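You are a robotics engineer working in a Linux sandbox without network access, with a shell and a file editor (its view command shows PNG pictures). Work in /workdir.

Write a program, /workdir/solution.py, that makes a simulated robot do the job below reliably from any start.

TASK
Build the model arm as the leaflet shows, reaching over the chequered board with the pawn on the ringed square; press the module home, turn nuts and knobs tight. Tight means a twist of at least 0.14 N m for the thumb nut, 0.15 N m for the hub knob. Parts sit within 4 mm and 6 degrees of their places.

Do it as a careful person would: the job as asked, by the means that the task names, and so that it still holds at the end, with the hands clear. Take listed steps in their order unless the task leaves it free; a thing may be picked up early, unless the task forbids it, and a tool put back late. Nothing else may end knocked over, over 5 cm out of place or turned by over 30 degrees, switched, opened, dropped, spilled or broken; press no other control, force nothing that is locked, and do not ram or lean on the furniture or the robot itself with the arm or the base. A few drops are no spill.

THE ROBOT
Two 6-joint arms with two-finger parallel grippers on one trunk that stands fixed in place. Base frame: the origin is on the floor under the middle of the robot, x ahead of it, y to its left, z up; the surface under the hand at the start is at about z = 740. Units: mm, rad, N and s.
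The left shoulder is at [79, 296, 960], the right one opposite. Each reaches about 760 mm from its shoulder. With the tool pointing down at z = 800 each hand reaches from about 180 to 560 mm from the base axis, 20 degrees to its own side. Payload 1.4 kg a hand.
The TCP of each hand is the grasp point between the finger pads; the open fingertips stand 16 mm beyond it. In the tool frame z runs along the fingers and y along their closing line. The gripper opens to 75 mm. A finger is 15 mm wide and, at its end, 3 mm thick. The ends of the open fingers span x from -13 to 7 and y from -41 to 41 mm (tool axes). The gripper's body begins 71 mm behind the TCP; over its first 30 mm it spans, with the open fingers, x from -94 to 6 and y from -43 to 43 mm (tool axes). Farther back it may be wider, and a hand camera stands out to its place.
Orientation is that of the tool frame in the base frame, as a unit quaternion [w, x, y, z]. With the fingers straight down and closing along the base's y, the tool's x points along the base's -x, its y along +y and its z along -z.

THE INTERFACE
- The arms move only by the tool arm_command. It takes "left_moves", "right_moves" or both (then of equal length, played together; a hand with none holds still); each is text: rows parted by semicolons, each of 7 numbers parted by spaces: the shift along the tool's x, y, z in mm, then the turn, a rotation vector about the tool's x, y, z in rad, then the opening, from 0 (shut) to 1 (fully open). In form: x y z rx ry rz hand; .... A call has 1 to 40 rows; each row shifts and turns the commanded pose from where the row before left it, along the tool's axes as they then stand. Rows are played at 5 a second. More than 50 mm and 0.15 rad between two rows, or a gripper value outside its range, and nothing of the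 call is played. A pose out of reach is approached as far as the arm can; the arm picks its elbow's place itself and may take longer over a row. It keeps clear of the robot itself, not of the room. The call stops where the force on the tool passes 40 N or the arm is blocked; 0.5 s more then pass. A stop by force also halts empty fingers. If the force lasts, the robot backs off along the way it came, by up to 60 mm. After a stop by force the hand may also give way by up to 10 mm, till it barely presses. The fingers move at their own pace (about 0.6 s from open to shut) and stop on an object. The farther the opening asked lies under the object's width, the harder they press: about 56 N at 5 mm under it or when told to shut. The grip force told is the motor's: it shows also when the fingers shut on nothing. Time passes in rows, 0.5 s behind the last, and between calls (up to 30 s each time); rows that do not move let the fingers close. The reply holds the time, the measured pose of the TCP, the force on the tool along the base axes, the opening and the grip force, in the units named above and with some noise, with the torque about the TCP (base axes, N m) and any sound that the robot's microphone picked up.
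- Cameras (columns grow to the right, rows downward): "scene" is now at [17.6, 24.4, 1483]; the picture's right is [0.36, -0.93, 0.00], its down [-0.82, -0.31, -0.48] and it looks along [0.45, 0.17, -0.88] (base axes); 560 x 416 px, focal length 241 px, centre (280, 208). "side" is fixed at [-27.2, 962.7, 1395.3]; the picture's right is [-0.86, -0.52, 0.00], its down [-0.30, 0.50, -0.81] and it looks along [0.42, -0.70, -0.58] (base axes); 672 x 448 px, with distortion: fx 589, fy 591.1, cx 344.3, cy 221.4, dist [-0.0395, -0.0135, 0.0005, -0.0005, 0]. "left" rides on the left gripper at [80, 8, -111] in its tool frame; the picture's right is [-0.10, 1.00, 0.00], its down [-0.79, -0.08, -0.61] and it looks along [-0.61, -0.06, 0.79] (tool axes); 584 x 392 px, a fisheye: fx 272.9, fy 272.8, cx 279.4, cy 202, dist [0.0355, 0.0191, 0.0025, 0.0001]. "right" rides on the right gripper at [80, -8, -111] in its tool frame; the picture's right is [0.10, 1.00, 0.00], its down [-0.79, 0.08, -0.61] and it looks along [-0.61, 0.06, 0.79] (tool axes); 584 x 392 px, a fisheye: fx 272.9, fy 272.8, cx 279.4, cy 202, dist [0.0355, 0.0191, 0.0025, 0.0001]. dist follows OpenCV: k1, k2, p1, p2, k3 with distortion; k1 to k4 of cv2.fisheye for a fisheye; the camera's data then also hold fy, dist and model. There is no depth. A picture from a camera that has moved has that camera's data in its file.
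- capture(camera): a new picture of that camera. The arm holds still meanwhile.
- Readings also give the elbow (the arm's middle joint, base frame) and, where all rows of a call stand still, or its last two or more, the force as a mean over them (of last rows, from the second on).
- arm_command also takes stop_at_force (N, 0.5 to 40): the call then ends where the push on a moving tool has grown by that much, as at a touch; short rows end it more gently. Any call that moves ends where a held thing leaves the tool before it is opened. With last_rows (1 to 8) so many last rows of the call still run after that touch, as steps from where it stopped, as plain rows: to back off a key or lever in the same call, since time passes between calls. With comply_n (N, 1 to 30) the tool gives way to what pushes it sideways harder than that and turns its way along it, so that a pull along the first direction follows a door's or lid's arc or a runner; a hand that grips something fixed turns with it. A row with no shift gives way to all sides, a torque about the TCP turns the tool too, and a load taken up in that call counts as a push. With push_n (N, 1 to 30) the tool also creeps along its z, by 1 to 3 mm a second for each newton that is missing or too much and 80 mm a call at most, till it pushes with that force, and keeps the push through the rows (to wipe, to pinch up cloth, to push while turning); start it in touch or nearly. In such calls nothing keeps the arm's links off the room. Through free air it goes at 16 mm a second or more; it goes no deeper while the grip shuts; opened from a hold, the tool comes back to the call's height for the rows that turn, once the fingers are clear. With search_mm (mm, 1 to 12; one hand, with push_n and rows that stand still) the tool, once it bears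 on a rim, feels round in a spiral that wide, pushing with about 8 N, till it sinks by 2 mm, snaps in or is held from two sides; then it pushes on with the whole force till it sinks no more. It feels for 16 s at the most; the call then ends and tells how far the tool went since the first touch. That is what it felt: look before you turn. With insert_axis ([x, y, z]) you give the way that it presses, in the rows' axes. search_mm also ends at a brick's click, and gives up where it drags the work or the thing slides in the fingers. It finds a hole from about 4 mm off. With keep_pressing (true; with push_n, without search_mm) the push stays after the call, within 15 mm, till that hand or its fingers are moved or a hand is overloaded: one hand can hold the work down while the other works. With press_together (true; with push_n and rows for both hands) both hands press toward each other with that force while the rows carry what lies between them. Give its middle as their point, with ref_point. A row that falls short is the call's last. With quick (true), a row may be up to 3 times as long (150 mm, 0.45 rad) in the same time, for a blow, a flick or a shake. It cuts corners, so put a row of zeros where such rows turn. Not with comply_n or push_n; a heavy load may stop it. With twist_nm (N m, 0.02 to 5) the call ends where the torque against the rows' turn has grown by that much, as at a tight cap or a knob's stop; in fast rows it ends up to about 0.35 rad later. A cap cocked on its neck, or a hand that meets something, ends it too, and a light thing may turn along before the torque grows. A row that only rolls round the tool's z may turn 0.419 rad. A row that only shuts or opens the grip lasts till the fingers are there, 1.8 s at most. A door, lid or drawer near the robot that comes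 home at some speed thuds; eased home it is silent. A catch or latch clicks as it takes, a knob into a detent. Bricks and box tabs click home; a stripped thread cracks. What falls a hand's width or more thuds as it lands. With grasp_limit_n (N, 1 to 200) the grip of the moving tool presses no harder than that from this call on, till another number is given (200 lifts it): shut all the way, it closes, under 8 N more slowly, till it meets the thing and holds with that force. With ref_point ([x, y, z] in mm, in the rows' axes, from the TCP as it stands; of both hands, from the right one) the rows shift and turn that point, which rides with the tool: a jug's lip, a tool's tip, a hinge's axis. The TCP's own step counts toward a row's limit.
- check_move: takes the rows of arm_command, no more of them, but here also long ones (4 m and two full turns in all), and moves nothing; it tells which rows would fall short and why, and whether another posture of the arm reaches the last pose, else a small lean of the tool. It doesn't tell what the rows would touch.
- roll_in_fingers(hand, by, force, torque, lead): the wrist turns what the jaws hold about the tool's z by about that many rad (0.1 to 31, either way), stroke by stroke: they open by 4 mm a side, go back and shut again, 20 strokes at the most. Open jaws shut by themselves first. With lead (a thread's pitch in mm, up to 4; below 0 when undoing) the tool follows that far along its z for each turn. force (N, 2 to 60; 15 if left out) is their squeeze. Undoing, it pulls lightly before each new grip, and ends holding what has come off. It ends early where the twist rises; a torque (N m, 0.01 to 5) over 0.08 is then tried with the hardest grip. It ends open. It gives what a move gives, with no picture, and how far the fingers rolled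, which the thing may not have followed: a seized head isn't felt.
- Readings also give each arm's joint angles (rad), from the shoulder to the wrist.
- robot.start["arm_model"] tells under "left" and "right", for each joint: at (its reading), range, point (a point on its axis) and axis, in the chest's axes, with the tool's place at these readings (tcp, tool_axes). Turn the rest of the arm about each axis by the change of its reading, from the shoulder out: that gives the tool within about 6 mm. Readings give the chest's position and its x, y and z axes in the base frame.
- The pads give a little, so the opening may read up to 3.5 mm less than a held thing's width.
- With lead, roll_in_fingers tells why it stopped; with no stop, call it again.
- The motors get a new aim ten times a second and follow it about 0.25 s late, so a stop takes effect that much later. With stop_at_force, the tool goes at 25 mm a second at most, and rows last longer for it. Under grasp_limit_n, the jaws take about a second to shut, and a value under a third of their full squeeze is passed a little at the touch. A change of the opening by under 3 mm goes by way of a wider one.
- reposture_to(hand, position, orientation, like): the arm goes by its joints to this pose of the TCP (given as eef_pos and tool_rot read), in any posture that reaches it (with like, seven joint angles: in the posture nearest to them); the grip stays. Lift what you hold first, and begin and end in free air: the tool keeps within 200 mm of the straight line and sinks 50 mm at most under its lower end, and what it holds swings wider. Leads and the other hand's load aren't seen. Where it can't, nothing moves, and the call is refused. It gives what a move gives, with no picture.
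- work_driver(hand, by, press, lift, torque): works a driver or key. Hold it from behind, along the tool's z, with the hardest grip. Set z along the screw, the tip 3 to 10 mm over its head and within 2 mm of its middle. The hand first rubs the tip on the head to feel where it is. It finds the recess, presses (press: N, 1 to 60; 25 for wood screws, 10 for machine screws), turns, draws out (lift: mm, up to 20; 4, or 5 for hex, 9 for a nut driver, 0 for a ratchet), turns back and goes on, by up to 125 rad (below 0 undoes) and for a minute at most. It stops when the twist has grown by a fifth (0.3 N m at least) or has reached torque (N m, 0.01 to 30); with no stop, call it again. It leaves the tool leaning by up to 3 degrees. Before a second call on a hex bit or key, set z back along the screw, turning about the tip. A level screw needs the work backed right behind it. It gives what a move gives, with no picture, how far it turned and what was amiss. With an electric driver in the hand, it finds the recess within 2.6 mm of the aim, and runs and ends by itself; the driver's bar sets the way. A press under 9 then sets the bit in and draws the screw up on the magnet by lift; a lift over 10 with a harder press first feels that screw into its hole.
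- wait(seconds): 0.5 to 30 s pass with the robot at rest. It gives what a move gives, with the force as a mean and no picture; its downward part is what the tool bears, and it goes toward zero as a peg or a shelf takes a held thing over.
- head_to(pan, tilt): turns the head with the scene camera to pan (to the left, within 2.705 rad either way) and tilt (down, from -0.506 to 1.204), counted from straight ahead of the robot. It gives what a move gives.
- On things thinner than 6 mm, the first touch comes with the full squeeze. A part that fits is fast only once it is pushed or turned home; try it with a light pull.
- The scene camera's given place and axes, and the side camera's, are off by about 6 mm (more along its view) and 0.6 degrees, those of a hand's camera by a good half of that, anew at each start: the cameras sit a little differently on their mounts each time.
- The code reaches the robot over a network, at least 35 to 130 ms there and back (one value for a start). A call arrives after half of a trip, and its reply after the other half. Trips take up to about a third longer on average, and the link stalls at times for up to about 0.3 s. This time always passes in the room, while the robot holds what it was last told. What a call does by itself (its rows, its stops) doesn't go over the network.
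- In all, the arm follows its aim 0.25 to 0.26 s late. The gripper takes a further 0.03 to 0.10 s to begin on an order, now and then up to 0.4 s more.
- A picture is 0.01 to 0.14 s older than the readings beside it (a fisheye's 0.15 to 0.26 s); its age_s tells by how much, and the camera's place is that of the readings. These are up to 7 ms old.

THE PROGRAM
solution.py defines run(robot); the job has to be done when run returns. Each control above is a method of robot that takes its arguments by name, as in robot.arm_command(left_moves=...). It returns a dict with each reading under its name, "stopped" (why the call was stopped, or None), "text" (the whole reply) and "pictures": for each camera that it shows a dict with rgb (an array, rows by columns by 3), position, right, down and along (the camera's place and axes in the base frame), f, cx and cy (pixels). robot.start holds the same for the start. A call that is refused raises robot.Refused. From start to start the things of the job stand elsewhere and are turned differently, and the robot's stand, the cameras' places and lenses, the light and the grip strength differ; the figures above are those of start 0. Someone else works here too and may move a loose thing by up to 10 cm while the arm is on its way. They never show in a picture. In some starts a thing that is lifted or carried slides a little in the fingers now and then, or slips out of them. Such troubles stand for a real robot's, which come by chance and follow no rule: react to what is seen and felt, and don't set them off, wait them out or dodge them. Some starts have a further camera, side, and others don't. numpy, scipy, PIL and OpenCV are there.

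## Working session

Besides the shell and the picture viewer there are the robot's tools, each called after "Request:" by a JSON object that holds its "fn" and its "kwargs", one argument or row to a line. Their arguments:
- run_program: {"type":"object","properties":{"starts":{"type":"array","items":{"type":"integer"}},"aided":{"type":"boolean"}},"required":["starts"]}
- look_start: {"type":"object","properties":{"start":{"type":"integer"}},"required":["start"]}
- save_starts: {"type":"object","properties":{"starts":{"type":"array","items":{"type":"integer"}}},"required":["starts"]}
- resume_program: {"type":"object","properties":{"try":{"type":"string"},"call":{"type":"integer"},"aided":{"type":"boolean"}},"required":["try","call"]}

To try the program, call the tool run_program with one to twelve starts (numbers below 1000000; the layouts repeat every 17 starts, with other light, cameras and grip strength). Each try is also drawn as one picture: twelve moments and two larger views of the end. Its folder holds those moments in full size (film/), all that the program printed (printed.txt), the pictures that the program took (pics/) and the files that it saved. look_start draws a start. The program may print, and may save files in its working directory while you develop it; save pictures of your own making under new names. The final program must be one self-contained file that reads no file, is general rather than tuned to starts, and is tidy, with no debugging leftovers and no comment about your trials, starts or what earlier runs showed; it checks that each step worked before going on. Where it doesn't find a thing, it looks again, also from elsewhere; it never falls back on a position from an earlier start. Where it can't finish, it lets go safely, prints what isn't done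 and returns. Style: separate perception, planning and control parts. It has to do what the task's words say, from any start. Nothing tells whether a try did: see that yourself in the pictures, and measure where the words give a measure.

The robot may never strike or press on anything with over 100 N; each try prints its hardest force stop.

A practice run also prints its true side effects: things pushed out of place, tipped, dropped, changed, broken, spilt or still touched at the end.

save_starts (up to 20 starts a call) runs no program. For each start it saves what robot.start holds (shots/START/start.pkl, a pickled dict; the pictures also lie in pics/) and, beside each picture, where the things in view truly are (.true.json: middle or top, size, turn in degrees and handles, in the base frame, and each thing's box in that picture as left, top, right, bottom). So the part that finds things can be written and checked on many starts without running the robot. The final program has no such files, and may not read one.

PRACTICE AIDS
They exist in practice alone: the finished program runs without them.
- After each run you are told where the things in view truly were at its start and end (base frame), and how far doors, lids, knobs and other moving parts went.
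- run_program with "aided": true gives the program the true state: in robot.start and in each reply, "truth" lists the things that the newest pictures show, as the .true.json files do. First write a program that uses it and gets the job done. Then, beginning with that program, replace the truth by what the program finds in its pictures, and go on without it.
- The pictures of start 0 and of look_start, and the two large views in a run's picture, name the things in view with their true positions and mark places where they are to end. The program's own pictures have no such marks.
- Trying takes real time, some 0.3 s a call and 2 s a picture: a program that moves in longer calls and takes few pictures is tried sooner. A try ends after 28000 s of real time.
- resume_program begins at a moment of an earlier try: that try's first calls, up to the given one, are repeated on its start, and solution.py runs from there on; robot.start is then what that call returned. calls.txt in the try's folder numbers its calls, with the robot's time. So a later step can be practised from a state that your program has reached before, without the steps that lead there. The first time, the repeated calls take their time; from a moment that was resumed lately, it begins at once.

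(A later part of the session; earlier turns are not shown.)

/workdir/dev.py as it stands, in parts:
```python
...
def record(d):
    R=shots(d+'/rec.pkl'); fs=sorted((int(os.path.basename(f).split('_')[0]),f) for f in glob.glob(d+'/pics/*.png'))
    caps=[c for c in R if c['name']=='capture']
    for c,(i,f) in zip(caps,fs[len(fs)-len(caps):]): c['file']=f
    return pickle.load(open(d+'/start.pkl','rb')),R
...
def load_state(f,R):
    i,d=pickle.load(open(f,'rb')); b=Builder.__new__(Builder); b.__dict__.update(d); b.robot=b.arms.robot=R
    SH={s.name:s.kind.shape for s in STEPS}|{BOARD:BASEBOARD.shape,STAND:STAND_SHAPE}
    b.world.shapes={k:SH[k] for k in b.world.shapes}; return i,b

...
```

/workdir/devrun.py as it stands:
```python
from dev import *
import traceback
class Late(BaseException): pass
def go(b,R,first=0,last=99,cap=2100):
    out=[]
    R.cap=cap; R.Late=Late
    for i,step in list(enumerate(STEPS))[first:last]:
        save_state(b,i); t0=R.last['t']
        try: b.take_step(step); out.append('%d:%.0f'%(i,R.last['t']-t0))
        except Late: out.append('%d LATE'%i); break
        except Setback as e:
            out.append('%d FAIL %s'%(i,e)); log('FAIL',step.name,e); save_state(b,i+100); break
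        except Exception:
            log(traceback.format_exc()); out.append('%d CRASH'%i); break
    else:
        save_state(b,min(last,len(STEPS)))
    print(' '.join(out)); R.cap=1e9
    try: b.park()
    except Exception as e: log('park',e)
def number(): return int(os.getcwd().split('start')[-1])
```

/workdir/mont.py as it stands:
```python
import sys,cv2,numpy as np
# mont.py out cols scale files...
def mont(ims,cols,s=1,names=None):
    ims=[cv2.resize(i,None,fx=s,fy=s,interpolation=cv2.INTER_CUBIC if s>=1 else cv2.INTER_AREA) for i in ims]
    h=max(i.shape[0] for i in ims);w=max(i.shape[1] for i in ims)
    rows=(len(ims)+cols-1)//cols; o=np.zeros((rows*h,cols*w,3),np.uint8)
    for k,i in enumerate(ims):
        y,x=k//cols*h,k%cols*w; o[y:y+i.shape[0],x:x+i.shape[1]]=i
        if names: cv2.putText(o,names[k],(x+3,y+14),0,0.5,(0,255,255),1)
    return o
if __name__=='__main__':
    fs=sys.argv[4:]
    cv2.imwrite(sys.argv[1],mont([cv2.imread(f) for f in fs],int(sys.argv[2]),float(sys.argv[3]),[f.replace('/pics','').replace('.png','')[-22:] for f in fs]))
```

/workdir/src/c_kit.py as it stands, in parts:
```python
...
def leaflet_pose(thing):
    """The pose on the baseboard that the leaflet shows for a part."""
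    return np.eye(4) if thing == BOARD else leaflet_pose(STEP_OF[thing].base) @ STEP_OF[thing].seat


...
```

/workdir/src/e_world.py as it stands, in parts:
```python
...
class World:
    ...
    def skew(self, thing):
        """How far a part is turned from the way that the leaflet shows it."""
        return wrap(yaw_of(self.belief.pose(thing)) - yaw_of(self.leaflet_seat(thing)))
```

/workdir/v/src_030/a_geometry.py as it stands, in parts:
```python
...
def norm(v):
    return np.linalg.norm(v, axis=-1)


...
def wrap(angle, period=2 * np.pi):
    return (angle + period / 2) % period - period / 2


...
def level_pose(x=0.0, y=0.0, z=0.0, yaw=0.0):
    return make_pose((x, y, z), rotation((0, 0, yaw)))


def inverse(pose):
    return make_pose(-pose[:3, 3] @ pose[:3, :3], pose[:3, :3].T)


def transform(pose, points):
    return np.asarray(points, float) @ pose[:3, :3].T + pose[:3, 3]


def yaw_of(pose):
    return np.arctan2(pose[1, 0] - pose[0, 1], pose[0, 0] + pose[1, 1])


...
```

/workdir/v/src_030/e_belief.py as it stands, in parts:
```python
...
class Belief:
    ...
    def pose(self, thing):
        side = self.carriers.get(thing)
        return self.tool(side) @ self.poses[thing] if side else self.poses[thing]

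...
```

```bash
cd /workdir; cat > t104.py <<'EOF'
from dev import *
for d in sorted(sum((glob.glob('runs/%s_*'%a) for a in sys.argv[1:]),[])):
    f=sorted(glob.glob(d+'/state_*.pkl'),key=lambda f:int(f.split('_')[-1][:-4]))[-1]; i,b=load_state(f,None)
    if i!=20: continue
    S,R=record(d); T={}
    for c in R[-12:]:
        tt=c['reply'].get('truth') or []
        for nm in {t['name'] for t in tt}: T[nm]=[t for t in tt if t['name']==nm]
    tb=T['chequered baseboard'][0]; TB=level_pose(*tb['centre'][:2],740,tb['yaw']*DEG); out=[]; B=b.belief.pose(BOARD)
    for n in ('shoulder servo','upper arm','elbow servo','forearm','model gripper','finger servo','push rod'):
        k=STEP_OF[n].kind; ideal=transform(leaflet_pose(n),k.shape.middle); e2=transform(inverse(B)@b.belief.pose(n),k.shape.middle)-ideal
        if n in T: t=T[n][0]; e=transform(inverse(TB),t['centre'])-ideal; y=wrap(t['yaw']-tb['yaw']-yaw_of(leaflet_pose(n))/DEG,180)
        else: e=np.full(3,np.nan); y=np.nan
        out.append('%4.1f %4.1f %2.0f (%.1f %4.1f)'%(e[0],e[1],y,norm(e2[:2]),wrap(b.world.skew(n),np.pi)/DEG))
    print(d[14:],'|'.join(out))
EOF
python t104.py 029 030; for s in 150 152 167; do grep -E 'straighten|skew|truth (upper|forearm)' runs/030_start$s/log.txt | grep -A2 straighten | sed -E 's/Grip\(//; s/, tip.*//' | cut -c1-130; done
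```

```text
102 -0.4 -0.5 -1 (0.2  0.6)|-0.5  1.0  1 (0.9  1.2)|-0.3  2.0  1 (4.0  1.3)|-0.9  2.1  0 (4.0  0.4)|-0.2  1.6  0 (4.0  1.5)|-0.7  1.7  1 (4.7  0.3)| 0.0  1.6  0 (2.3  0.7)
103  0.2  0.3 -1 (0.4 -0.2)| 0.0  1.0  1 (0.3  1.2)| 0.1  2.5  1 (2.1  0.0)| 0.5  2.1  1 (1.8  0.8)| 0.6  1.7  1 (2.2  0.5)| 0.4  1.7  1 (2.4  0.7)|-0.5  0.7  0 (1.5  0.7)
104 -0.7  0.5  0 (0.1  0.7)|-0.8  1.1  1 (0.5  0.9)|-0.7  1.1  1 (1.6  2.3)|-0.0  1.8  1 (1.0  1.0)| 0.3  1.4  1 (2.1  1.1)|-1.2 -0.6  1 (1.8  0.2)|-0.9  0.4  1 (0.4  1.5)
106 -0.7 -0.5  0 (0.2  0.4)| 0.2  1.1  2 (0.8  1.2)|-0.7  2.1  2 (3.2  2.1)|-0.0  2.8  2 (3.7  1.4)| 2.3  2.5  2 (4.9  0.2)|-2.2  1.4  2 (4.1  1.3)|-0.0  2.4  2 (3.1  1.9)
112  0.0  0.0 -1 (0.5  0.7)|-0.1  0.0  1 (1.0  1.1)|-1.0  1.0  1 (2.7  4.5)| 0.0  1.4  1 (1.9  1.5)| 2.0  1.0  1 (2.3  0.5)|-2.0  1.0  1 (3.0  1.3)| 0.0  1.0  2 (2.1  1.8)
113  0.0  0.0  0 (0.3  0.4)|-0.1  1.0  1 (0.9  0.7)| 0.0  2.0  1 (4.0  1.1)| 0.0  1.4  1 (2.4  0.7)| 1.0  1.0  1 (2.8  1.3)|-1.0  1.0  1 (2.9  0.7)| 0.0  0.0  1 (0.9  0.8)
114  0.0  0.0 -1 (0.3 -0.2)|-0.1  1.0  2 (0.3  0.7)| 0.0  3.0  2 (0.9  2.1)| 0.0  3.4  1 (0.9  0.1)| 1.0  3.0  0 (1.6  0.3)| 0.0  3.0  1 (1.1  0.1)| 1.0  2.0  0 (1.2  0.2)
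115  0.0  1.0  0 (0.5 -0.6)|-0.1  0.0 -1 (1.7 -0.6)| 0.0 -2.0 -1 (3.2  0.5)| 0.0 -2.6  1 (4.1  0.8)| 1.0 -3.0  1 (3.8  1.6)|-1.0 -4.0  1 (4.8  0.5)| 1.0 -5.0  1 (6.0  1.3)
139  0.2  0.3 -1 (0.3  0.5)| 0.0  1.0  1 (0.7  1.3)| 0.2  1.5  1 (2.6  0.4)|-0.5  2.1 -1 (2.1 -0.3)|-1.4  1.7 -1 (2.4 -0.7)| 0.4  0.7  0 (2.5  0.1)|-0.5  1.7 -1 (1.5 -0.5)
140 129.3  2.1  2 (0.0  0.7)|-0.8  0.1  2 (0.8  1.2)|-130.7 -0.5  0 (2.2  1.9)|-0.0  1.8  1 (1.6  0.8)| 1.3  2.4  1 (2.7 -0.8)|-1.2  0.4  2 (1.6  1.1)| 0.1  0.4  1 (0.8  0.7)
142  0.4 -1.2  0 (0.2  0.1)| 0.5 -0.0  1 (1.3  1.2)| 0.0  2.0  1 (4.6  2.3)| 0.9  2.2  1 (6.7  1.2)| 1.9  2.1  1 (6.7  0.9)|-0.9  0.9  2 (7.0  0.4)| 0.5  1.5  1 (7.5  0.9)
143  0.3  0.3  0 (0.2 -0.5)| 0.3 -0.0  0 (0.3 -0.1)|-0.6 -1.5  0 (0.4 -0.3)| 0.4 -1.7  1 (2.3  0.6)| 1.0 -1.2  1 (0.8  0.1)|-1.2 -1.9  1 (2.5  0.6)| 0.4 -2.1  1 (2.4  1.2)
144  0.2  0.3  0 (0.5  0.2)| 0.0  0.0  0 (0.7  0.9)| 0.2 -0.5  0 (0.7  1.1)| 0.5 -0.9  0 (0.2  0.3)| 0.7 -0.3  0 (0.7  0.3)|-0.6 -1.3  0 (0.3  1.0)| 0.6 -1.3  0 (1.5  0.5)
145  0.6  0.5 -1 (0.1  0.9)| 0.5 -0.0  1 (0.5  0.6)| 0.7 -0.0  1 (1.9  1.4)| 1.0  1.0  1 (2.2  1.5)| 2.7  0.5  1 (3.6  1.1)| 0.2 -0.3  1 (1.9  1.5)| 2.0  0.6  1 (2.3  1.4)
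150 -0.2  0.8 -1 (0.1  0.2)|-0.3  1.0  1 (0.9  1.6)|-0.1  2.5  1 (4.0  1.7)| 0.5  2.7  0 (3.9  0.2)| 0.4  3.3  0 (3.3  0.9)| 0.7  3.3  0 (4.4 -0.6)| 0.5  3.3  0 (3.2  0.1)
151 -0.2  0.9 -1 (0.3  0.5)|-0.1  1.1  0 (0.1  0.6)|-0.7  0.6  0 (1.2  0.8)|-0.4  1.1  1 (0.8  1.3)| 2.0  1.2  1 (2.1  1.5)|-1.8  0.0  1 (1.4  1.7)| 0.6  0.6  1 (1.1  1.4)
152  0.5  0.2  0 (0.3 -0.3)| 0.5 -0.7 -1 (0.5  0.3)|-0.0 -2.8 -1 (0.4  0.3)| 0.4 -2.7  1 (1.0  1.2)| 2.0 -3.2  1 (2.6  1.3)|-0.0 -4.0  1 (1.2  1.3)| 0.6 -5.1  1 (2.3  1.2)
158  0.2  0.3 -1 (0.5  1.2)| 1.0  0.1  0 (0.9  0.2)| 0.2 -0.5  0 (1.3  1.2)| 0.5  0.1  0 (2.0  0.8)| 0.7 -0.3  0 (1.9  0.5)| 0.4 -1.3  0 (2.5  1.1)| 0.6 -2.3  0 (3.4  0.7)
167  0.0  0.0  0 (0.4  0.5)|-0.1  1.0  2 (2.0  2.5)| 0.0  3.0  2 (6.7  3.0)| 1.0  3.4  2 (4.1  1.2)| 3.0  4.0  0 (4.6 -0.2)|-1.0  3.0  2 (4.0  0.8)| 1.0  3.0  1 (2.6  1.2)
619 t1218  straighten upper arm 4.71 ('left', x=120, y=0, across='x', width=51
627 t1230  straighten upper arm 4.85 ('left', x=120, y=0, across='x', width=51
639 t1243  skew 1.54
639 t1243    truth upper arm err [-0.5 -0.2 1.3 0.5] in board [-56.2 48.0 96.0] yaw 1.0 tilt 0 board [536.0, 181.0] -89.0
639 t1243  straighten upper arm 1.54 ('left', x=120, y=0, across='x', width=51
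652 t1258  skew 1.05
652 t1258    truth upper arm err [-0.9 -0.2 1.3 0.1] in board [-56.2 48.0 96.0] yaw 1.0 tilt 0 board [536.0, 181.0] -89.0
--
943 t1814  straighten forearm 6.66 ('left', x=15, y=0, across='y', width=29
956 t1828  skew -0.38
956 t1828    truth forearm err [-0.4 -0.2 0.3 0.6] in board [39.5 30.3 143.0] yaw -91.0 tilt 0 board [536.0, 181.0] -89.0
1032 t1952  straighten upper arm 1.64 None
1032 t1952  straighten upper arm 1.64 None
1032 t1952  straighten upper arm 1.64 None
703 t1307  straighten forearm 4.48 ('left', x=15, y=0, across='y', width=29
717 t1322  skew 0.37
717 t1322    truth forearm err [-1.6 0.5 0.5 -0.6] in board [40.2 26.9 143.0] yaw -89.0 tilt 0 board [449.0, 143.0] -94.0
627 t1212  straighten upper arm 4.64 ('left', x=120, y=0, across='x', width=51
639 t1228  skew 1.07
639 t1228    truth upper arm err [-0.8 -0.1 1.3 0.1] in board [-56.0 48.0 96.0] yaw 1.0 tilt 0 board [536.0, 181.0] -90.0
--
920 t1765  straighten forearm 7.5 ('left', x=15, y=0, across='y', width=29
933 t1779  skew 0.1
933 t1779    truth forearm err [-2.1 -0.1 0.3 0.1] in board [40.0 32.0 143.0] yaw -90.0 tilt 0 board [536.0, 181.0] -90.0
1001 t1886  straighten upper arm 2.47 None
1001 t1886  straighten upper arm 2.47 None
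1001 t1886  straighten upper arm 2.47 None
```

```bash
cd /workdir; ls; wc -l src/*.py; cat solution.py
```

```text
__pycache__
build.py
calib.py
calls.py
dev.py
devrun.py
e1.py
e10.py
e11.py
e12.py
e13.py
e14.py
e15.py
e16.py
e2.py
e3.py
e4.py
e5.py
e6.py
e7.py
e8.py
e9.py
ed.py
errs.py
exp.py
fake.py
fin.py
fl.py
lg.py
lib0.py
mont.py
pics
rec.py
replay.py
runs
shots
show.py
solution.py
src
start0
t1.py
t10.py
t100.py
t101.py
t102.py
t103.py
t104.py
t11.py
t12.py
t13.py
t14.py
t15.py
t16.py
t17.py
t18.py
t19.py
t2.py
t20.py
t21.py
t22.py
t23.py
t24.py
t25.py
t26.py
t27.py
t28.py
t29.py
t3.py
t30.py
t31.py
t32.py
t33.py
t34.py
t35.py
t4.py
t40.py
t41.py
t42.py
t43.py
t44.py
t45.py
t46.py
t47.py
t48.py
t49.py
t5.py
t50.py
t51.py
t52.py
t53.py
t54.py
t55.py
t56.py
t57.py
t58.py
t59.py
t6.py
t60.py
t61.py
t62.py
t63.py
t64.py
t65.py
t66.py
t67.py
t68.py
t69.py
t7.py
t70.py
t71.py
t72.py
t73.py
t74.py
t75.py
t76.py
t77.py
t8.py
t80.py
t81.py
t82.py
t83.py
t84.py
t85.py
t86.py
t87.py
t88.py
t89.py
t9.py
t90.py
t91.py
t92.py
t93.py
t94.py
t95.py
t96.py
t97.py
t98.py
t99.py
top.py
up.py
v
yaws.py
   125 src/a_geometry.py
   240 src/b_shapes.py
    33 src/c_hand.py
   247 src/c_kit.py
   209 src/d_vision.py
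   223 src/d_x_finding.py
   187 src/e_belief.py
   174 src/e_world.py
   134 src/f_kinematics.py
   403 src/g_planning.py
   176 src/h_arms.py
   180 src/i_hands.py
   594 src/j_builder.py
  2925 total
import sys; sys.path.insert(0,'/workdir')
from devrun import *
def run(robot):
    R=start_log(robot); b=Builder(R); b.survey(); go(b,R,cap=3100)
```

```bash
cd /workdir; sed -n 1,330p src/j_builder.py
```

```text
# =============================================================================
# Control: handling the parts
# =============================================================================

FULL_GRIP = 200
SEATED, ALMOST_SEATED = 1.2, 3.0
WIDEST_CIRCLE = 7.6
PRESS_FORCES = (7, 14, 22)
TOUCH_FORCE = 4.0
TIGHT_TWIST = 0.22  # N m, well over what the nuts and knobs need
MOST_TURNS, SHORT_STROKE = 12, 0.9
FAINT_SUPPORT = 0.33
ROLLED_SINK = 4.0  # how far rolled jaws have to sink as they shut, so as to stay on the table


class Fitter(Scout):
    """Picks parts up, feels them into their seats and turns them tight."""

    def landmarks(self, step):
        return dict.fromkeys(step.landmarks, SHAKE)

    # ----- picking up

    def berth(self, step):
        pose = self.belief.pose(step.name)
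        if tilt_of(pose) > 30 * DEG:
            return Berth(pose)
        if STAND in self.world.shapes and norm(pose[:2, 3] - self.belief.pose(STAND)[:2, 3]) < 8:
            return Berth(pose, STAND_DEPTH)
        aside, height = self.world.misfit(step)[:2]
        return Berth(pose, max(step.entry + step.hurdle - height, 0) * (aside < 12))

    def pick(self, step, transfer):
        arms, belief, thing, side, grip = self.arms, self.belief, step.name, transfer.side, transfer.grip
        self.tried_grips.append((side, grip))
        source = self.berth(step)
        rise = headroom(transfer.kind, grip, Berth(source.pose))
        self.travel(side, raised(source.pose @ transfer.approach, rise), transfer.pick_opening)
        self.confirm(step, source)
        goal = belief.pose(thing) @ transfer.approach
        if norm(goal[:2, 3] - belief.tool(side)[:2, 3]) > 3:
            steep = lean_of(goal) > STEEP_LEAN
            arms.move(side, raised(goal, rise - 4), rest=int(steep))
            if steep:
                self.confirm(step, self.berth(step))
        self.descend(belief.pose(thing) @ transfer.approach, grounded=grip.tip < 3)
        if grip.roll:
            arms.glide(side, raised(arms.commands[side], -ROLLED_SINK), 4)
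        self.shut_on(grip)
        self.attach(step, transfer)
        self.rise(source.depth + HOVER + 4, pace=10)

    def confirm(self, step, source):
        """Looks whether a part is still at its berth, and learns its pose there."""
        upsets = {STAND: on_table(8, 10)} if source.depth == STAND_DEPTH else {}
        fit = self.look({**upsets, step.name: on_table(8, 10)})[step.name]
        if not fit.good:
            self.world.lose(step.name, *upsets)
            raise Setback("the part is not where it was")
        change = step_between(source.pose, self.belief.pose(step.name))
        if norm(change[:3]) > 7 or norm(change[3:]) > 8 * DEG * max(step.kind.turns - 2, 1):
            raise Setback("the part has moved")

    def descend(self, goal, grounded):
        """Lowers the open hand to a pose; `grounded` fingertips go on till they touch."""
        arms, side = self.arms, self.side
        for height in (8, 3.5, 0, 0):
            arms.move(side, raised(goal, height - 2.5 * (grounded and not height)), pace=10)
            offset = step_between(goal, self.belief.tool(side))
            log('  descend', sv(offset), arms.lift_force(side))  #DEV
            if offset[2] < (0.3 if grounded else 1.5):
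                return
        if offset[2] > 2.5:
            raise Setback("the fingers have landed on something")

    def shut_on(self, grip):
        self.arms.set_opening(self.side, 0, grasp_limit_n=FULL_GRIP)
        log('  shut', self.arms.width(self.side), grip.width)  #DEV
        if not max(grip.width - 5, 1) < self.arms.width(self.side) < grip.width + 3:
            raise Setback("the fingers have missed the part")

    def attach(self, step, transfer):
        """Notes that a part now rides in a hand, squared and centred by the jaws."""
        belief, thing, side, grip = self.belief, step.name, transfer.side, transfer.grip
        tool = belief.tool(side)
        pose = belief.pose(thing) @ transfer.approach @ inverse(transfer.grasp)
        middle = transform(pose @ inverse(transfer.kind.lie), (grip.x, grip.y, grip.tip + 3))
        across = pose[:3, :3] @ transfer.grasp[:3, 1]
        flat = grip.across != "any" and transfer.kind.turns != ROUND
        twist = np.cross(across, tool[:3, 1])
        pose = turned(pose, twist if flat else twist * (1, 1, 0), middle)
        pose = shifted(pose, -tool[:3, 1] * ((middle - tool[:3, 3]) @ tool[:3, 1]))
        belief.put(thing, pose, spread(0.01, 0.01), side, side)
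        axes = np.c_[np.cross(tool[:3, 1], UP), tool[:3, 1], UP]
        rough = 3 if grip.swing or grip.roll else 1
        belief.loosen([thing], rough ** 2 * spread([1.0, 0.4, 0.7], [0.7, 1.0, 0.7 if flat else 2], axes), middle)
        self.held = thing

    # ----- putting in place

    def carry(self, pose, **options):
        """Takes the held part straight to a pose."""
        self.arms.move(self.side, self.tool_for(pose), **options)

    def tool_for(self, pose):
        """The tool's pose that gives the held part this pose, tilted a little if it is else out of reach."""
        reach, tool = self.belief.reach(self.side), pose @ inverse(self.belief.poses[self.held])
        axis = np.cross(reach.arm.outward(tool[:3, 3]), UP)
        tools = [turned(tool, axis * tilt * DEG, pose[:3, 3]) for tilt in sorted(range(-7, 8), key=abs)]
        return tools[np.argmax(reach.margin(tools) > 0)]

    def offset_from(self, seat):
        return step_between(seat, self.belief.pose(self.held))

    def look_at_load(self, landmarks):
        tool = self.belief.tool(self.side)
        lever = step_carrier(self.belief.pose(self.held)[:3, 3] - transform(tool, (0, 0, 10)))
        slip = lever @ spread([3, 0.4, 3], [2, 8, 3], tool) @ lever.T
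        fit = self.look({**landmarks, self.held: slip})[self.held]
        if fit.support < FAINT_SUPPORT and fit.samples > 40:
            raise Setback("the part is not seen in the fingers")

    def set_down(self, step, pose, opening):
        """Puts the held part on the table."""
        self.travel(self.side, self.tool_for(raised(pose, HOVER + 4)))
        self.line_up(pose, 0)
        self.touch_down(pose)
        rest = lie_at(step.kind, pose).settled(self.belief.pose(step.name), TABLE_Z)
        self.release(step, opening, rest, on_table(2, 3), None)

    def push(self, step, side, tools):
        """Pushes a bar over the table with the shut fingers, and looks where it has gone."""
        arms, belief, source = self.arms, self.belief, self.berth(step)
        log(' push', side, tools[0][:3, 3], tools[-1][:3, 3] - tools[0][:3, 3], tools[0][:3, 2], tools[0][:3, 0])  #DEV
        self.travel(side, raised(tools[0], HOVER + 4), 0)
        self.confirm(step, source)
        first, *others = (shifted(tool, (belief.pose(step.name) - source.pose)[:3, 3]) for tool in tools)
        with contextlib.suppress(OutOfReach):
            arms.move(side, raised(first, HOVER))
            self.descend(first, grounded=True)
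            for tool in others:
                arms.move(side, raised(tool, 1), pace=5)
                log('  push', sv(step_between(tool, belief.tool(side))), arms.lift_force(side))  #DEV
                check(self, step.name)  #DEV
        arms.relax(side)
        self.rise(25)
        self.world.lose(step.name)
        self.seek(step)

    def release(self, step, opening, pose, doubt, base, depth=0.0):
        """Lets go of the held part, which then has this pose, and lifts the hand clear of it."""
        tips = transform(self.belief.tool(self.side), (0, 0, FINGERTIP))[2] - 5
        self.arms.relax(self.side)
        self.belief.put(step.name, pose, doubt, base)
        self.held = None
        self.arms.set_opening(self.side, opening)
        self.rise(max(step.kind.shape.at(pose).height, pose[2, 3] + depth) + HOVER - tips, rest=1)

    def insert(self, step, pose, opening):
        """Brings the held part over its seat, turned as this pose is, feels it in and lets go."""
        world = self.world
        turn = nearest_turn(step.kind, world.seat(step), pose)
        self.arms.heard_snap = False
        for _ in range(4):
            with contextlib.suppress(OutOfReach):
                if self.offer(step, turn):
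                    break
            self.arms.relax(self.side)
            self.rise(max(step.entry + step.hurdle + HOVER - self.offset_from(world.seat(step))[2], 0), pace=8)
            self.belief.loosen([self.held], spread(0.3, 0.7))
            world.jostle(step.base)
        else:
            raise Setback("the part does not go in")
        if step is not STOWING:
            world.mounted.append(step.name)
        self.release(step, opening, raised(world.seat(step), step.drive * (step.kind in SCREWED)),
                     spread([0.7, 0.7, 0.7], [1, 1, 2]), step.base, step.entry + step.hurdle)
        world.jostle(step.base)

    def offer(self, step, turn):
        """Makes one try at getting the held part on to its seat; tells whether it has got there."""
        self.travel(self.side, self.vantage(step, self.world.seat(step) @ turn))
        self.look_at_load(self.landmarks(step))
        check(self, step.name)  #DEV
        seat = self.world.seat(step) @ turn
        if not self.line_up(seat @ level_pose(z=step.entry), step.hurdle):
            return False
        if not step.entry:
            self.touch_down(seat)
            return norm(self.offset_from(seat)[:2]) < 2.5
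        return (self.feel_in(step.kind, seat @ level_pose(z=step.drive), step.entry - step.drive)
                and (step.kind is not MODULE or self.press_home(seat)))

    def vantage(self, step, seat):
        """A tool pose that has the held part over its seat and the seat's rim or pins in view."""
        side = self.side
        marks = self.world.all_but(step.name).edges[:, :3]
        local = transform(inverse(seat), marks)
        marks = marks[(np.abs(local[:, 2] - step.entry) < 3) & (norm(local[:, :2]) < step.kind.shape.radius + 3)]
        width = round(self.arms.width(side))
        return self.planner(step.name).vantage(
            side, self.tool_for(raised(seat, step.entry + step.hurdle + HOVER)), hand_hull(width) + self.load(),
            hand_shape(width) + self.load(), self.belief.poses[CAMERAS[side]], marks)

    def line_up(self, mouth, hurdle):
        """Brings the held part over the mouth, and lowers it, correcting, till it is about to touch.

        It tells whether the part has come into line.
        """
        for _ in range(2):
            if norm(self.offset_from(mouth)[:2]) > 4:
                self.carry(raised(mouth, hurdle + HOVER - 2))
        for height in (6, 4, 2.5, 2, 1.5):
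            self.carry(raised(mouth, height))
            offset = self.offset_from(mouth)
            log('  line', sv(offset), self.arms.lift_force(self.side))  #DEV
            check(self, self.held, False)  #DEV
            touching = offset[2] < 0.8 or height < 4 and self.arms.lift_force(self.side) > TOUCH_FORCE
            if touching or offset[2] < 4 and norm(offset[:2]) < 0.9:
                break
        return norm(offset[:2]) < 5

    def touch_down(self, pose):
        """Lowers the held part till it has a pose or bears on what is under it."""
        for depth in (3.5, 5.5):
            if self.offset_from(pose)[2] > SEATED and self.arms.lift_force(self.side) < TOUCH_FORCE:
                self.carry(raised(pose, -depth), pace=4, free=False)
                log('  touch', sv(self.offset_from(pose)), self.arms.lift_force(self.side))  #DEV

    def feel_in(self, kind, seat, entry):
        """Lowers the held part, and rubs it round in widening circles where it sticks.

        On the rim the hand corrects its aim; once the part is in, the hand gives way to it.
        A nut that has only its boss beside the pin sinks a little too.
        """
        lowest = self.offset_from(seat)[2]
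        radius, force, aim = 0.0, 0.0, np.zeros(3)
        for _ in range(30):
            way = 1 if radius else min(7 if lowest > entry - 1 else 12, lowest + 3.5)
            end = self.rub(kind, shifted(seat @ level_pose(z=lowest - way), aim), radius, force)
            offset = transform(inverse(seat), self.belief.pose(self.held)[:3, 3])
            astray = seat[:3, :2] @ offset[:2]
            sunk, lowest = lowest - offset[2], min(lowest, offset[2])
            inside, push = lowest < entry - 2.5, self.arms.lift_force(self.side)
            log('  feel r%.1f' % radius, sv(self.offset_from(seat)), push, force, aim)  #DEV
            check(self, self.held, False)  #DEV
            if inside and norm(astray) > 4.5 + 0.4 * radius + 0.1 * entry:
                return False
            perched = kind is THUMB_NUT and norm(astray) > 2.5
            if lowest < SEATED or lowest < ALMOST_SEATED and radius > 2 and not perched:
                return True
            aim += 0.5 * (astray - 0.3 * end - aim) if inside else 0.4 * (0.7 * end - astray)
            if sunk > (2 if radius else 0.55 * way):
                radius = force = 0.0
            elif not radius and push < 1.2 and force < 0.5:
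                force += 0.8
            else:
                force = np.clip(force + 0.4 * ((2.2 if inside else 1.2) - push), 0.8, 4)
                radius = max(radius + 1, 1.5)
            if radius > WIDEST_CIRCLE:
                break
        return kind in SCREWED and inside and not perched

    def rub(self, kind, pose, radius, force):
        """Presses the held part toward a pose, circling and twisting; returns where the circle ends."""
        arms, side = self.arms, self.side
        centre = stepped(arms.command_for(side, self.tool_for(pose)), force * arms.sag(side, pose[:3, 3]))
        if not radius:
            arms.glide(side, centre, 4)
            return np.zeros(3)
        pivot = centre[:3, 3] + pose[:3, 3] - self.tool_for(pose)[:3, 3]
        twist = min(0.45 * radius / kind.shape.radius, 8 * DEG) * (kind.turns != ROUND)
        angles = 8.8 * radius + 0.88 * np.arange(10)
        shifts = radius * np.c_[np.cos(angles), np.sin(angles), 0 * angles]
        arms.play({side: [shifted(turned(centre, UP * twist * np.sin(1.37 * angle), pivot), shift)
                          for angle, shift in zip(angles, shifts)]})
        return shifts[-1]

    def press_home(self, seat):
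        """Presses the held part harder and harder till it snaps in."""
        arms, side = self.arms, self.side
        for force in PRESS_FORCES:
            if not arms.heard_snap:
                arms.glide(side, stepped(arms.reading(side), force * arms.sag(side, seat[:3, 3])), 6)
                log('  press', force, sv(self.offset_from(seat)), arms.reply[side + '_force'])  #DEV
        return arms.heard_snap

    # ----- turning

    def screw(self, step):
        """Turns a nut or knob down, stroke by stroke, till it is tight on two strokes running.

        The first strokes are short and high, while the arm's trim adapts to them.
        """
        arms, world = self.arms, self.world
        grip = Grip(0, 0, "y", step.kind.grips[0].width, 6.5)
        seat = levelled(world.seat(step))
        side, first, angle = self.planner(step.name).stroke(grip, seat)
        if not angle:
            raise Setback("there is no room to turn it")
        log(' stroke', side, angle / DEG, np.arccos(-first[2, 2]) / DEG)  #DEV
        grasp, opening = inverse(seat) @ first, grip.width + 2 * STROKE_GAP
        pace = min(0.4, 22 / (44 + 200 * norm(first[:2, 2])))
        self.travel(side, raised(first, 26), opening)
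        resisted = False
        for stroke in range(int(2 * np.pi * MOST_TURNS / angle)):
            if stroke % 5 == 0:
                world.jostle((*step.landmarks, BOARD)[0])
                self.look(self.landmarks(step))
                seat[:3, 3] = world.seat(step)[:3, 3]
            hub = raised(seat, np.interp(stroke, (1, 3), (3, 0)))
            if stroke == 0:
                arms.move(side, raised(seat @ grasp, 20))
                self.descend(hub @ grasp, False)
            self.settle(hub @ grasp)
            self.shut_on(grip)
            sweep = min(angle, SHORT_STROKE * (1 if resisted else stroke + 1))
            stopped = self.turn(hub, grasp, sweep, 0.1 if resisted else pace)
            check(self, step.base)  #DEV
            arms.set_opening(side, opening)
            if stopped and resisted:
                self.belief.put(step.name, world.seat(step), spread(0.5, 1), step.base)
                return self.rise(26, rest=1)
            resisted = stopped
            self.turn_back(hub, grasp, pace)
        raise Setback("it does not get tight")

    def settle(self, goal):
        """Corrects the hand's pose if it has come to rest too far from the goal."""
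        for _ in range(2):
```

```bash
cd /workdir; sed -n 330,594p src/j_builder.py
```

```text
        for _ in range(2):
            offset = step_between(goal, self.belief.tool(self.side))
            log('  settle', sv(offset))  #DEV
            if norm(offset[:3]) < 2.5:
                return
            self.arms.move(self.side, goal)
        if norm(step_between(goal, self.belief.tool(self.side))[:3]) > 7:
            raise Setback("the fingers have caught on something")

    def turn(self, seat, grasp, angle, pace):
        """Turns the shut hand clockwise about the seat; tells whether the twist has stopped it."""
        tools = [seat @ level_pose(z=-1.5 * share, yaw=-share * angle) @ grasp
                 for share in eased(int(angle / pace) + 1)]
        try:
            self.arms.play({self.side: [self.arms.command_for(self.side, tool) for tool in tools]},
                           quick=pace > ROW_TURN, twist_nm=TIGHT_TWIST)
        except OutOfReach:
            pass
        except Setback as stop:
            if "torque grew" in str(stop):
                return True
            if "left the tool" not in str(stop):
                raise
        log('  turned', self.arms.width(self.side), sv(step_between(tools[-1], self.belief.tool(self.side))), self.arms.reply[self.side + '_torque'][2])  #DEV
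        return False

    def turn_back(self, seat, grasp, pace):
        """Swings the open hand back round the seat to where its strokes begin."""
        arms, side = self.arms, self.side
        angle = wrap(-yaw_of(inverse(seat) @ self.belief.tool(side) @ inverse(grasp)) - 2) + 2
        tools = [seat @ level_pose(yaw=(share - 1) * angle) @ grasp for share in eased(int(abs(angle) / pace) + 1)]
        with contextlib.suppress(OutOfReach):
            arms.play({side: [arms.command_for(side, tool) for tool in tools]}, quick=True, twist_nm=TIGHT_TWIST)
            arms.retrim(side, 0.5)

    def straighten(self, step):
        """Turns a link, within the play of its hub, to the way that the leaflet shows it."""
        arms, belief, thing = self.arms, self.belief, step.name
        target = Berth(belief.pose(thing) @ level_pose(yaw=-self.world.skew(thing)))
        transfer = self.planner(thing).transfer(firmly_held(step.kind), Berth(belief.pose(thing)), target)
        log(' straighten', thing, self.world.skew(thing) / DEG, transfer and (transfer.side, transfer.grip))  #DEV
        if not transfer:
            return
        side = transfer.side
        self.travel(side, raised(belief.pose(thing) @ transfer.grasp, 30), transfer.pick_opening)
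        self.look({thing: SHAKE})
        self.descend(belief.pose(thing) @ transfer.grasp, False)
        self.shut_on(transfer.grip)
        goal = belief.pose(thing) @ level_pose(yaw=-self.world.skew(thing)) @ transfer.grasp
        goal[2, 3] = belief.tool(side)[2, 3]
        for _ in range(3):
            arms.move(side, goal)
            log('  twisted', sv(step_between(goal, belief.tool(side))), arms.reply[side + '_torque'][2])  #DEV
        arms.relax(side)
        arms.set_opening(side, transfer.pick_opening)
        self.world.move(thing, belief.pose(thing) @ level_pose(yaw=-self.world.skew(thing)), on_table(0.3, 2))
        self.rise(30, rest=1)
        self.look({thing: SHAKE})
        log(' skew', self.world.skew(thing) / DEG)  #DEV
        check(self, thing)  #DEV


# =============================================================================
# Control: the job
# =============================================================================

ATTEMPTS = 10
MOST_MOVES, MOST_PUSHES = 6, 9
GROSS_MISFIT = np.array([4.5, 5.0, 8 * DEG])
LARGEST_SKEW = 1.5 * DEG


class Builder(Fitter):
    """Takes the leaflet's steps in their order, and takes each up again till it has worked."""

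    def planner_when_due(self, step):
        """A planner for a step's part, with the parts of all earlier steps in their places."""
        earlier = [other for other in STEPS[:STEPS.index(step)] if other.name not in self.world.mounted]
        planner = self.planner(step.name, *(other.name for other in earlier))
        model = joined(other.kind.shape.at(self.world.leaflet_seat(other.name)) for other in earlier)
        return Planner(planner.reaches, planner.things + model)

    def draw_nearer(self, step):
        """Pushes a bar that is hard to pick up to a place where that is easier."""
        for _ in range(MOST_PUSHES * (step.kind in BARS)):
            planner, source = self.planner(step.name), self.berth(step)
            pickup = planner.transfer(step.kind, source, None)
            cost = pickup.cost if pickup else np.inf
            push = cost > HARD_PICKUP and planner.first_push(step.kind, source.pose, cost - 0.3)
            log(' push?', cost, source.pose[:2, 3], yaw_of(source.pose) / DEG) if cost > HARD_PICKUP else 0  #DEV
            if not push:
                return
            self.push(step, *push)

    def fetch(self, step):
        """Brings a part nearer beforehand if the growing model would make it hard to pick up."""
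        self.draw_nearer(step)
        source, now, later = self.berth(step), self.planner(step.name), self.planner_when_due(step)
        kind = lie_at(step.kind, source.pose)
        pickup = now.transfer(kind, source, None)
        if not pickup or kind is not step.kind:
            return
        when_due = later.transfer(kind, source, None, pickup.cost + 0.5)
        if when_due and not later.is_tight(when_due, source):
            return
        target = Berth(self.world.leaflet_seat(step.name), step.entry + step.hurdle)
        for leg in now.detour(kind, source, target, self.world.table, later)[:1]:
            log('== fetch', step.name, leg.side, leg.cost, leg.grip, leg.target.pose[:3, 3])  #DEV
            self.pick(step, leg)
            self.set_down(step, leg.target.pose, leg.release_opening)

    def place(self, step):
        """Takes a part to its seat; if need be, it is first stood up or put down on the way."""
        world, thing = self.world, step.name
        self.draw_nearer(step)
        for _ in range(MOST_MOVES):
            source, target = self.berth(step), Berth(world.seat(step), step.entry + step.hurdle)
            planner, kind = self.planner(thing), lie_at(step.kind, source.pose)
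            fallen = step.kind not in (kind, MODEL_GRIPPER)
            route = (planner.righting(kind, source, world.table) if fallen
                     else planner.route(kind, source, target, world.table))
            log('==', thing, 'FALLEN' * fallen, [(t.side, round(t.cost, 1), tuple(round(x, 2) if isinstance(x, float) else x for x in vars(t.grip).values()), round(np.arcsin(-(kind.lie @ t.grasp)[2, 0]) / DEG)) for t in route])  #DEV
            leg = route[0] if route else planner.turnabout(kind, source, world.table)
            if not leg:
                break
            self.pick(step, leg)
            if len(route) == 1 and not fallen:
                return self.insert(step, leg.target.pose, leg.release_opening)
            self.set_down(step, leg.target.pose, leg.release_opening)
            if kind is not step.kind:
                world.lose(thing)
                self.seek(step)
        raise Setback("no hand can take it to its place")

    def inspect(self, step):
        """Looks whether a part is on its seat, in case of doubt also from other sides."""
        world, thing = self.world, step.name
        point, best = world.seat(step)[:3, 3], 0.0
        drive = np.array([0, step.drive / 2, 0])
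        for aside in (0, 70, -70):
            if aside and not self.overlook(self.side, point, aside, 10):
                continue
            fit = self.look({**self.landmarks(step), thing: spread([2, 2, 4], [4, 4, 5])})[thing]
            log(' misfit', fit.good, world.misfit(step) / (1, 1, DEG))  #DEV
            check(self, thing)  #DEV
            best = max(best, fit.support)
            seated = (np.abs(world.misfit(step) - drive) < GROSS_MISFIT + drive).all()
            if seated and best > GOOD_SUPPORT - 0.08 * bool(aside):
                return
        world.mounted.remove(thing)
        if best < GOOD_SUPPORT:
            world.lose(thing)
        raise Setback("the part does not sit right")

    def note_drop(self, step):
        """Works out where to look for a part that has left the fingers."""
        world, self.held = self.world, None
        if world.misfit(step)[0] < 6:
            self.belief.put(step.name, world.seat(step) @ level_pose(z=step.drive), spread(1, 2), step.base)
            world.mounted.append(step.name)
        elif self.berth(step).depth == STAND_DEPTH:
            self.belief.put(step.name, raised(self.belief.pose(STAND), STAND_FLOOR), spread(1, 2), STAND)
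        else:
            world.lose(step.name)

    def recover(self, step, setback):
        """Leaves the working hand empty and clear after a setback."""
        arms, side = self.arms, self.side
        if side:
            arms.relax(side)
            if self.held and arms.width(side) < 1.5:
                self.note_drop(step)
            if not self.held and (not arms.openings[side] or arms.width(side) > arms.openings[side] + 1.5):
                arms.set_opening(side, min(arms.width(side) + 12, FULL_OPENING))
            self.rise(self.berth(step).depth + 5 if self.held else 25)
        if isinstance(setback, BoardLost):
            self.refind_board()
        if self.held:
            self.put_aside(step)

    def put_aside(self, step):
        """Puts the held part down where it can be picked up anew."""
        width = round(self.arms.width(self.side))
        opening, grasp = min(width + 12, FULL_OPENING), inverse(self.belief.poses[self.held])
        if step.kind is MODEL_GRIPPER and STAND in self.world.shapes:
            reach = self.belief.reach(self.side)
            poses = self.world.seat(STOWING) @ [level_pose(yaw=yaw) for yaw in (0, np.pi)]
            costs = reach_cost(reach, poses @ grasp, STAND_DEPTH + HOVER)
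            if costs.min() < np.inf:
                return self.insert(STOWING, poses[costs.argmin()], opening)
        spot = self.planner(self.held).resting_place(step.kind, self.side, grasp, width, self.world.table)
        if spot is None:
            raise Setback("there is no room to put the part down")
        self.set_down(step, spot.pose, opening)

    def persist(self, action, step, attempts=ATTEMPTS):
        """Does something with a step's part, and after a setback does it again."""
        trouble = None
        self.tried_grips.clear()
        for _ in range(attempts):
            try:
                if trouble:
                    self.recover(step, trouble)
                if step.name not in self.world.shapes:
                    self.seek(step)
                return action(step)
            except Setback as setback:
                trouble = setback
                print(f"Setback with the {step.name}: {setback}.")
                log('SETBACK', step.name, setback)  #DEV
        raise trouble

    def attempt(self, action, step, attempts=ATTEMPTS):
        """Does something that the job can go on without."""
        try:
            self.persist(action, step, attempts)
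        except Setback as setback:
            self.recover(step, setback)

    def mount(self, step):
        """Takes a step up where it has got to; a nut or knob that has just been put on is tried by turning it."""
        resumed = step.name in self.world.mounted
        if not resumed:
            self.place(step)
        if resumed or step.kind not in SCREWED:
            self.inspect(step)
        if step.kind in SCREWED:
            self.screw(step)

    def true_up(self):
        """Straightens the links that are mounted."""
        for step in [step for step in STEPS if step.kind in LINKS and step.name in self.world.mounted] * 3:
            if abs(self.world.skew(step.name)) > LARGEST_SKEW:
                self.attempt(self.straighten, step, 1)

    def take_step(self, step):
        if step is STEPS[0] or step.kind is UPPER_ARM:
            for later in STEPS[STEPS.index(step) + 1:]:
                if later.name in self.world.shapes:
                    self.attempt(self.fetch, later)
        self.persist(self.mount, step)
        if step.kind is HUB_KNOB or step is STEPS[-1]:
            self.true_up()

    def withdraw(self, step, setback):
        """Puts down what is held and takes the hands clear, as far as that can be done."""
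        for action in (lambda: self.recover(step, setback), self.park):
            try:
                action()
            except Exception as trouble:
                print(f"Could not withdraw fully: {trouble!r}.")


def run(robot):
    builder, remaining = Builder(robot), list(STEPS)
    try:
        builder.survey()
        while remaining:
            builder.take_step(remaining[0])
            remaining.pop(0)
        builder.park()
        print("The model arm is built.")
    except Exception as trouble:
        print(f"Stopped by {trouble!r}. Not done: {', '.join(step.name for step in remaining) or 'parking'}.")
        builder.withdraw(STEP_OF.get(builder.held, STEPS[-1]), trouble)
```

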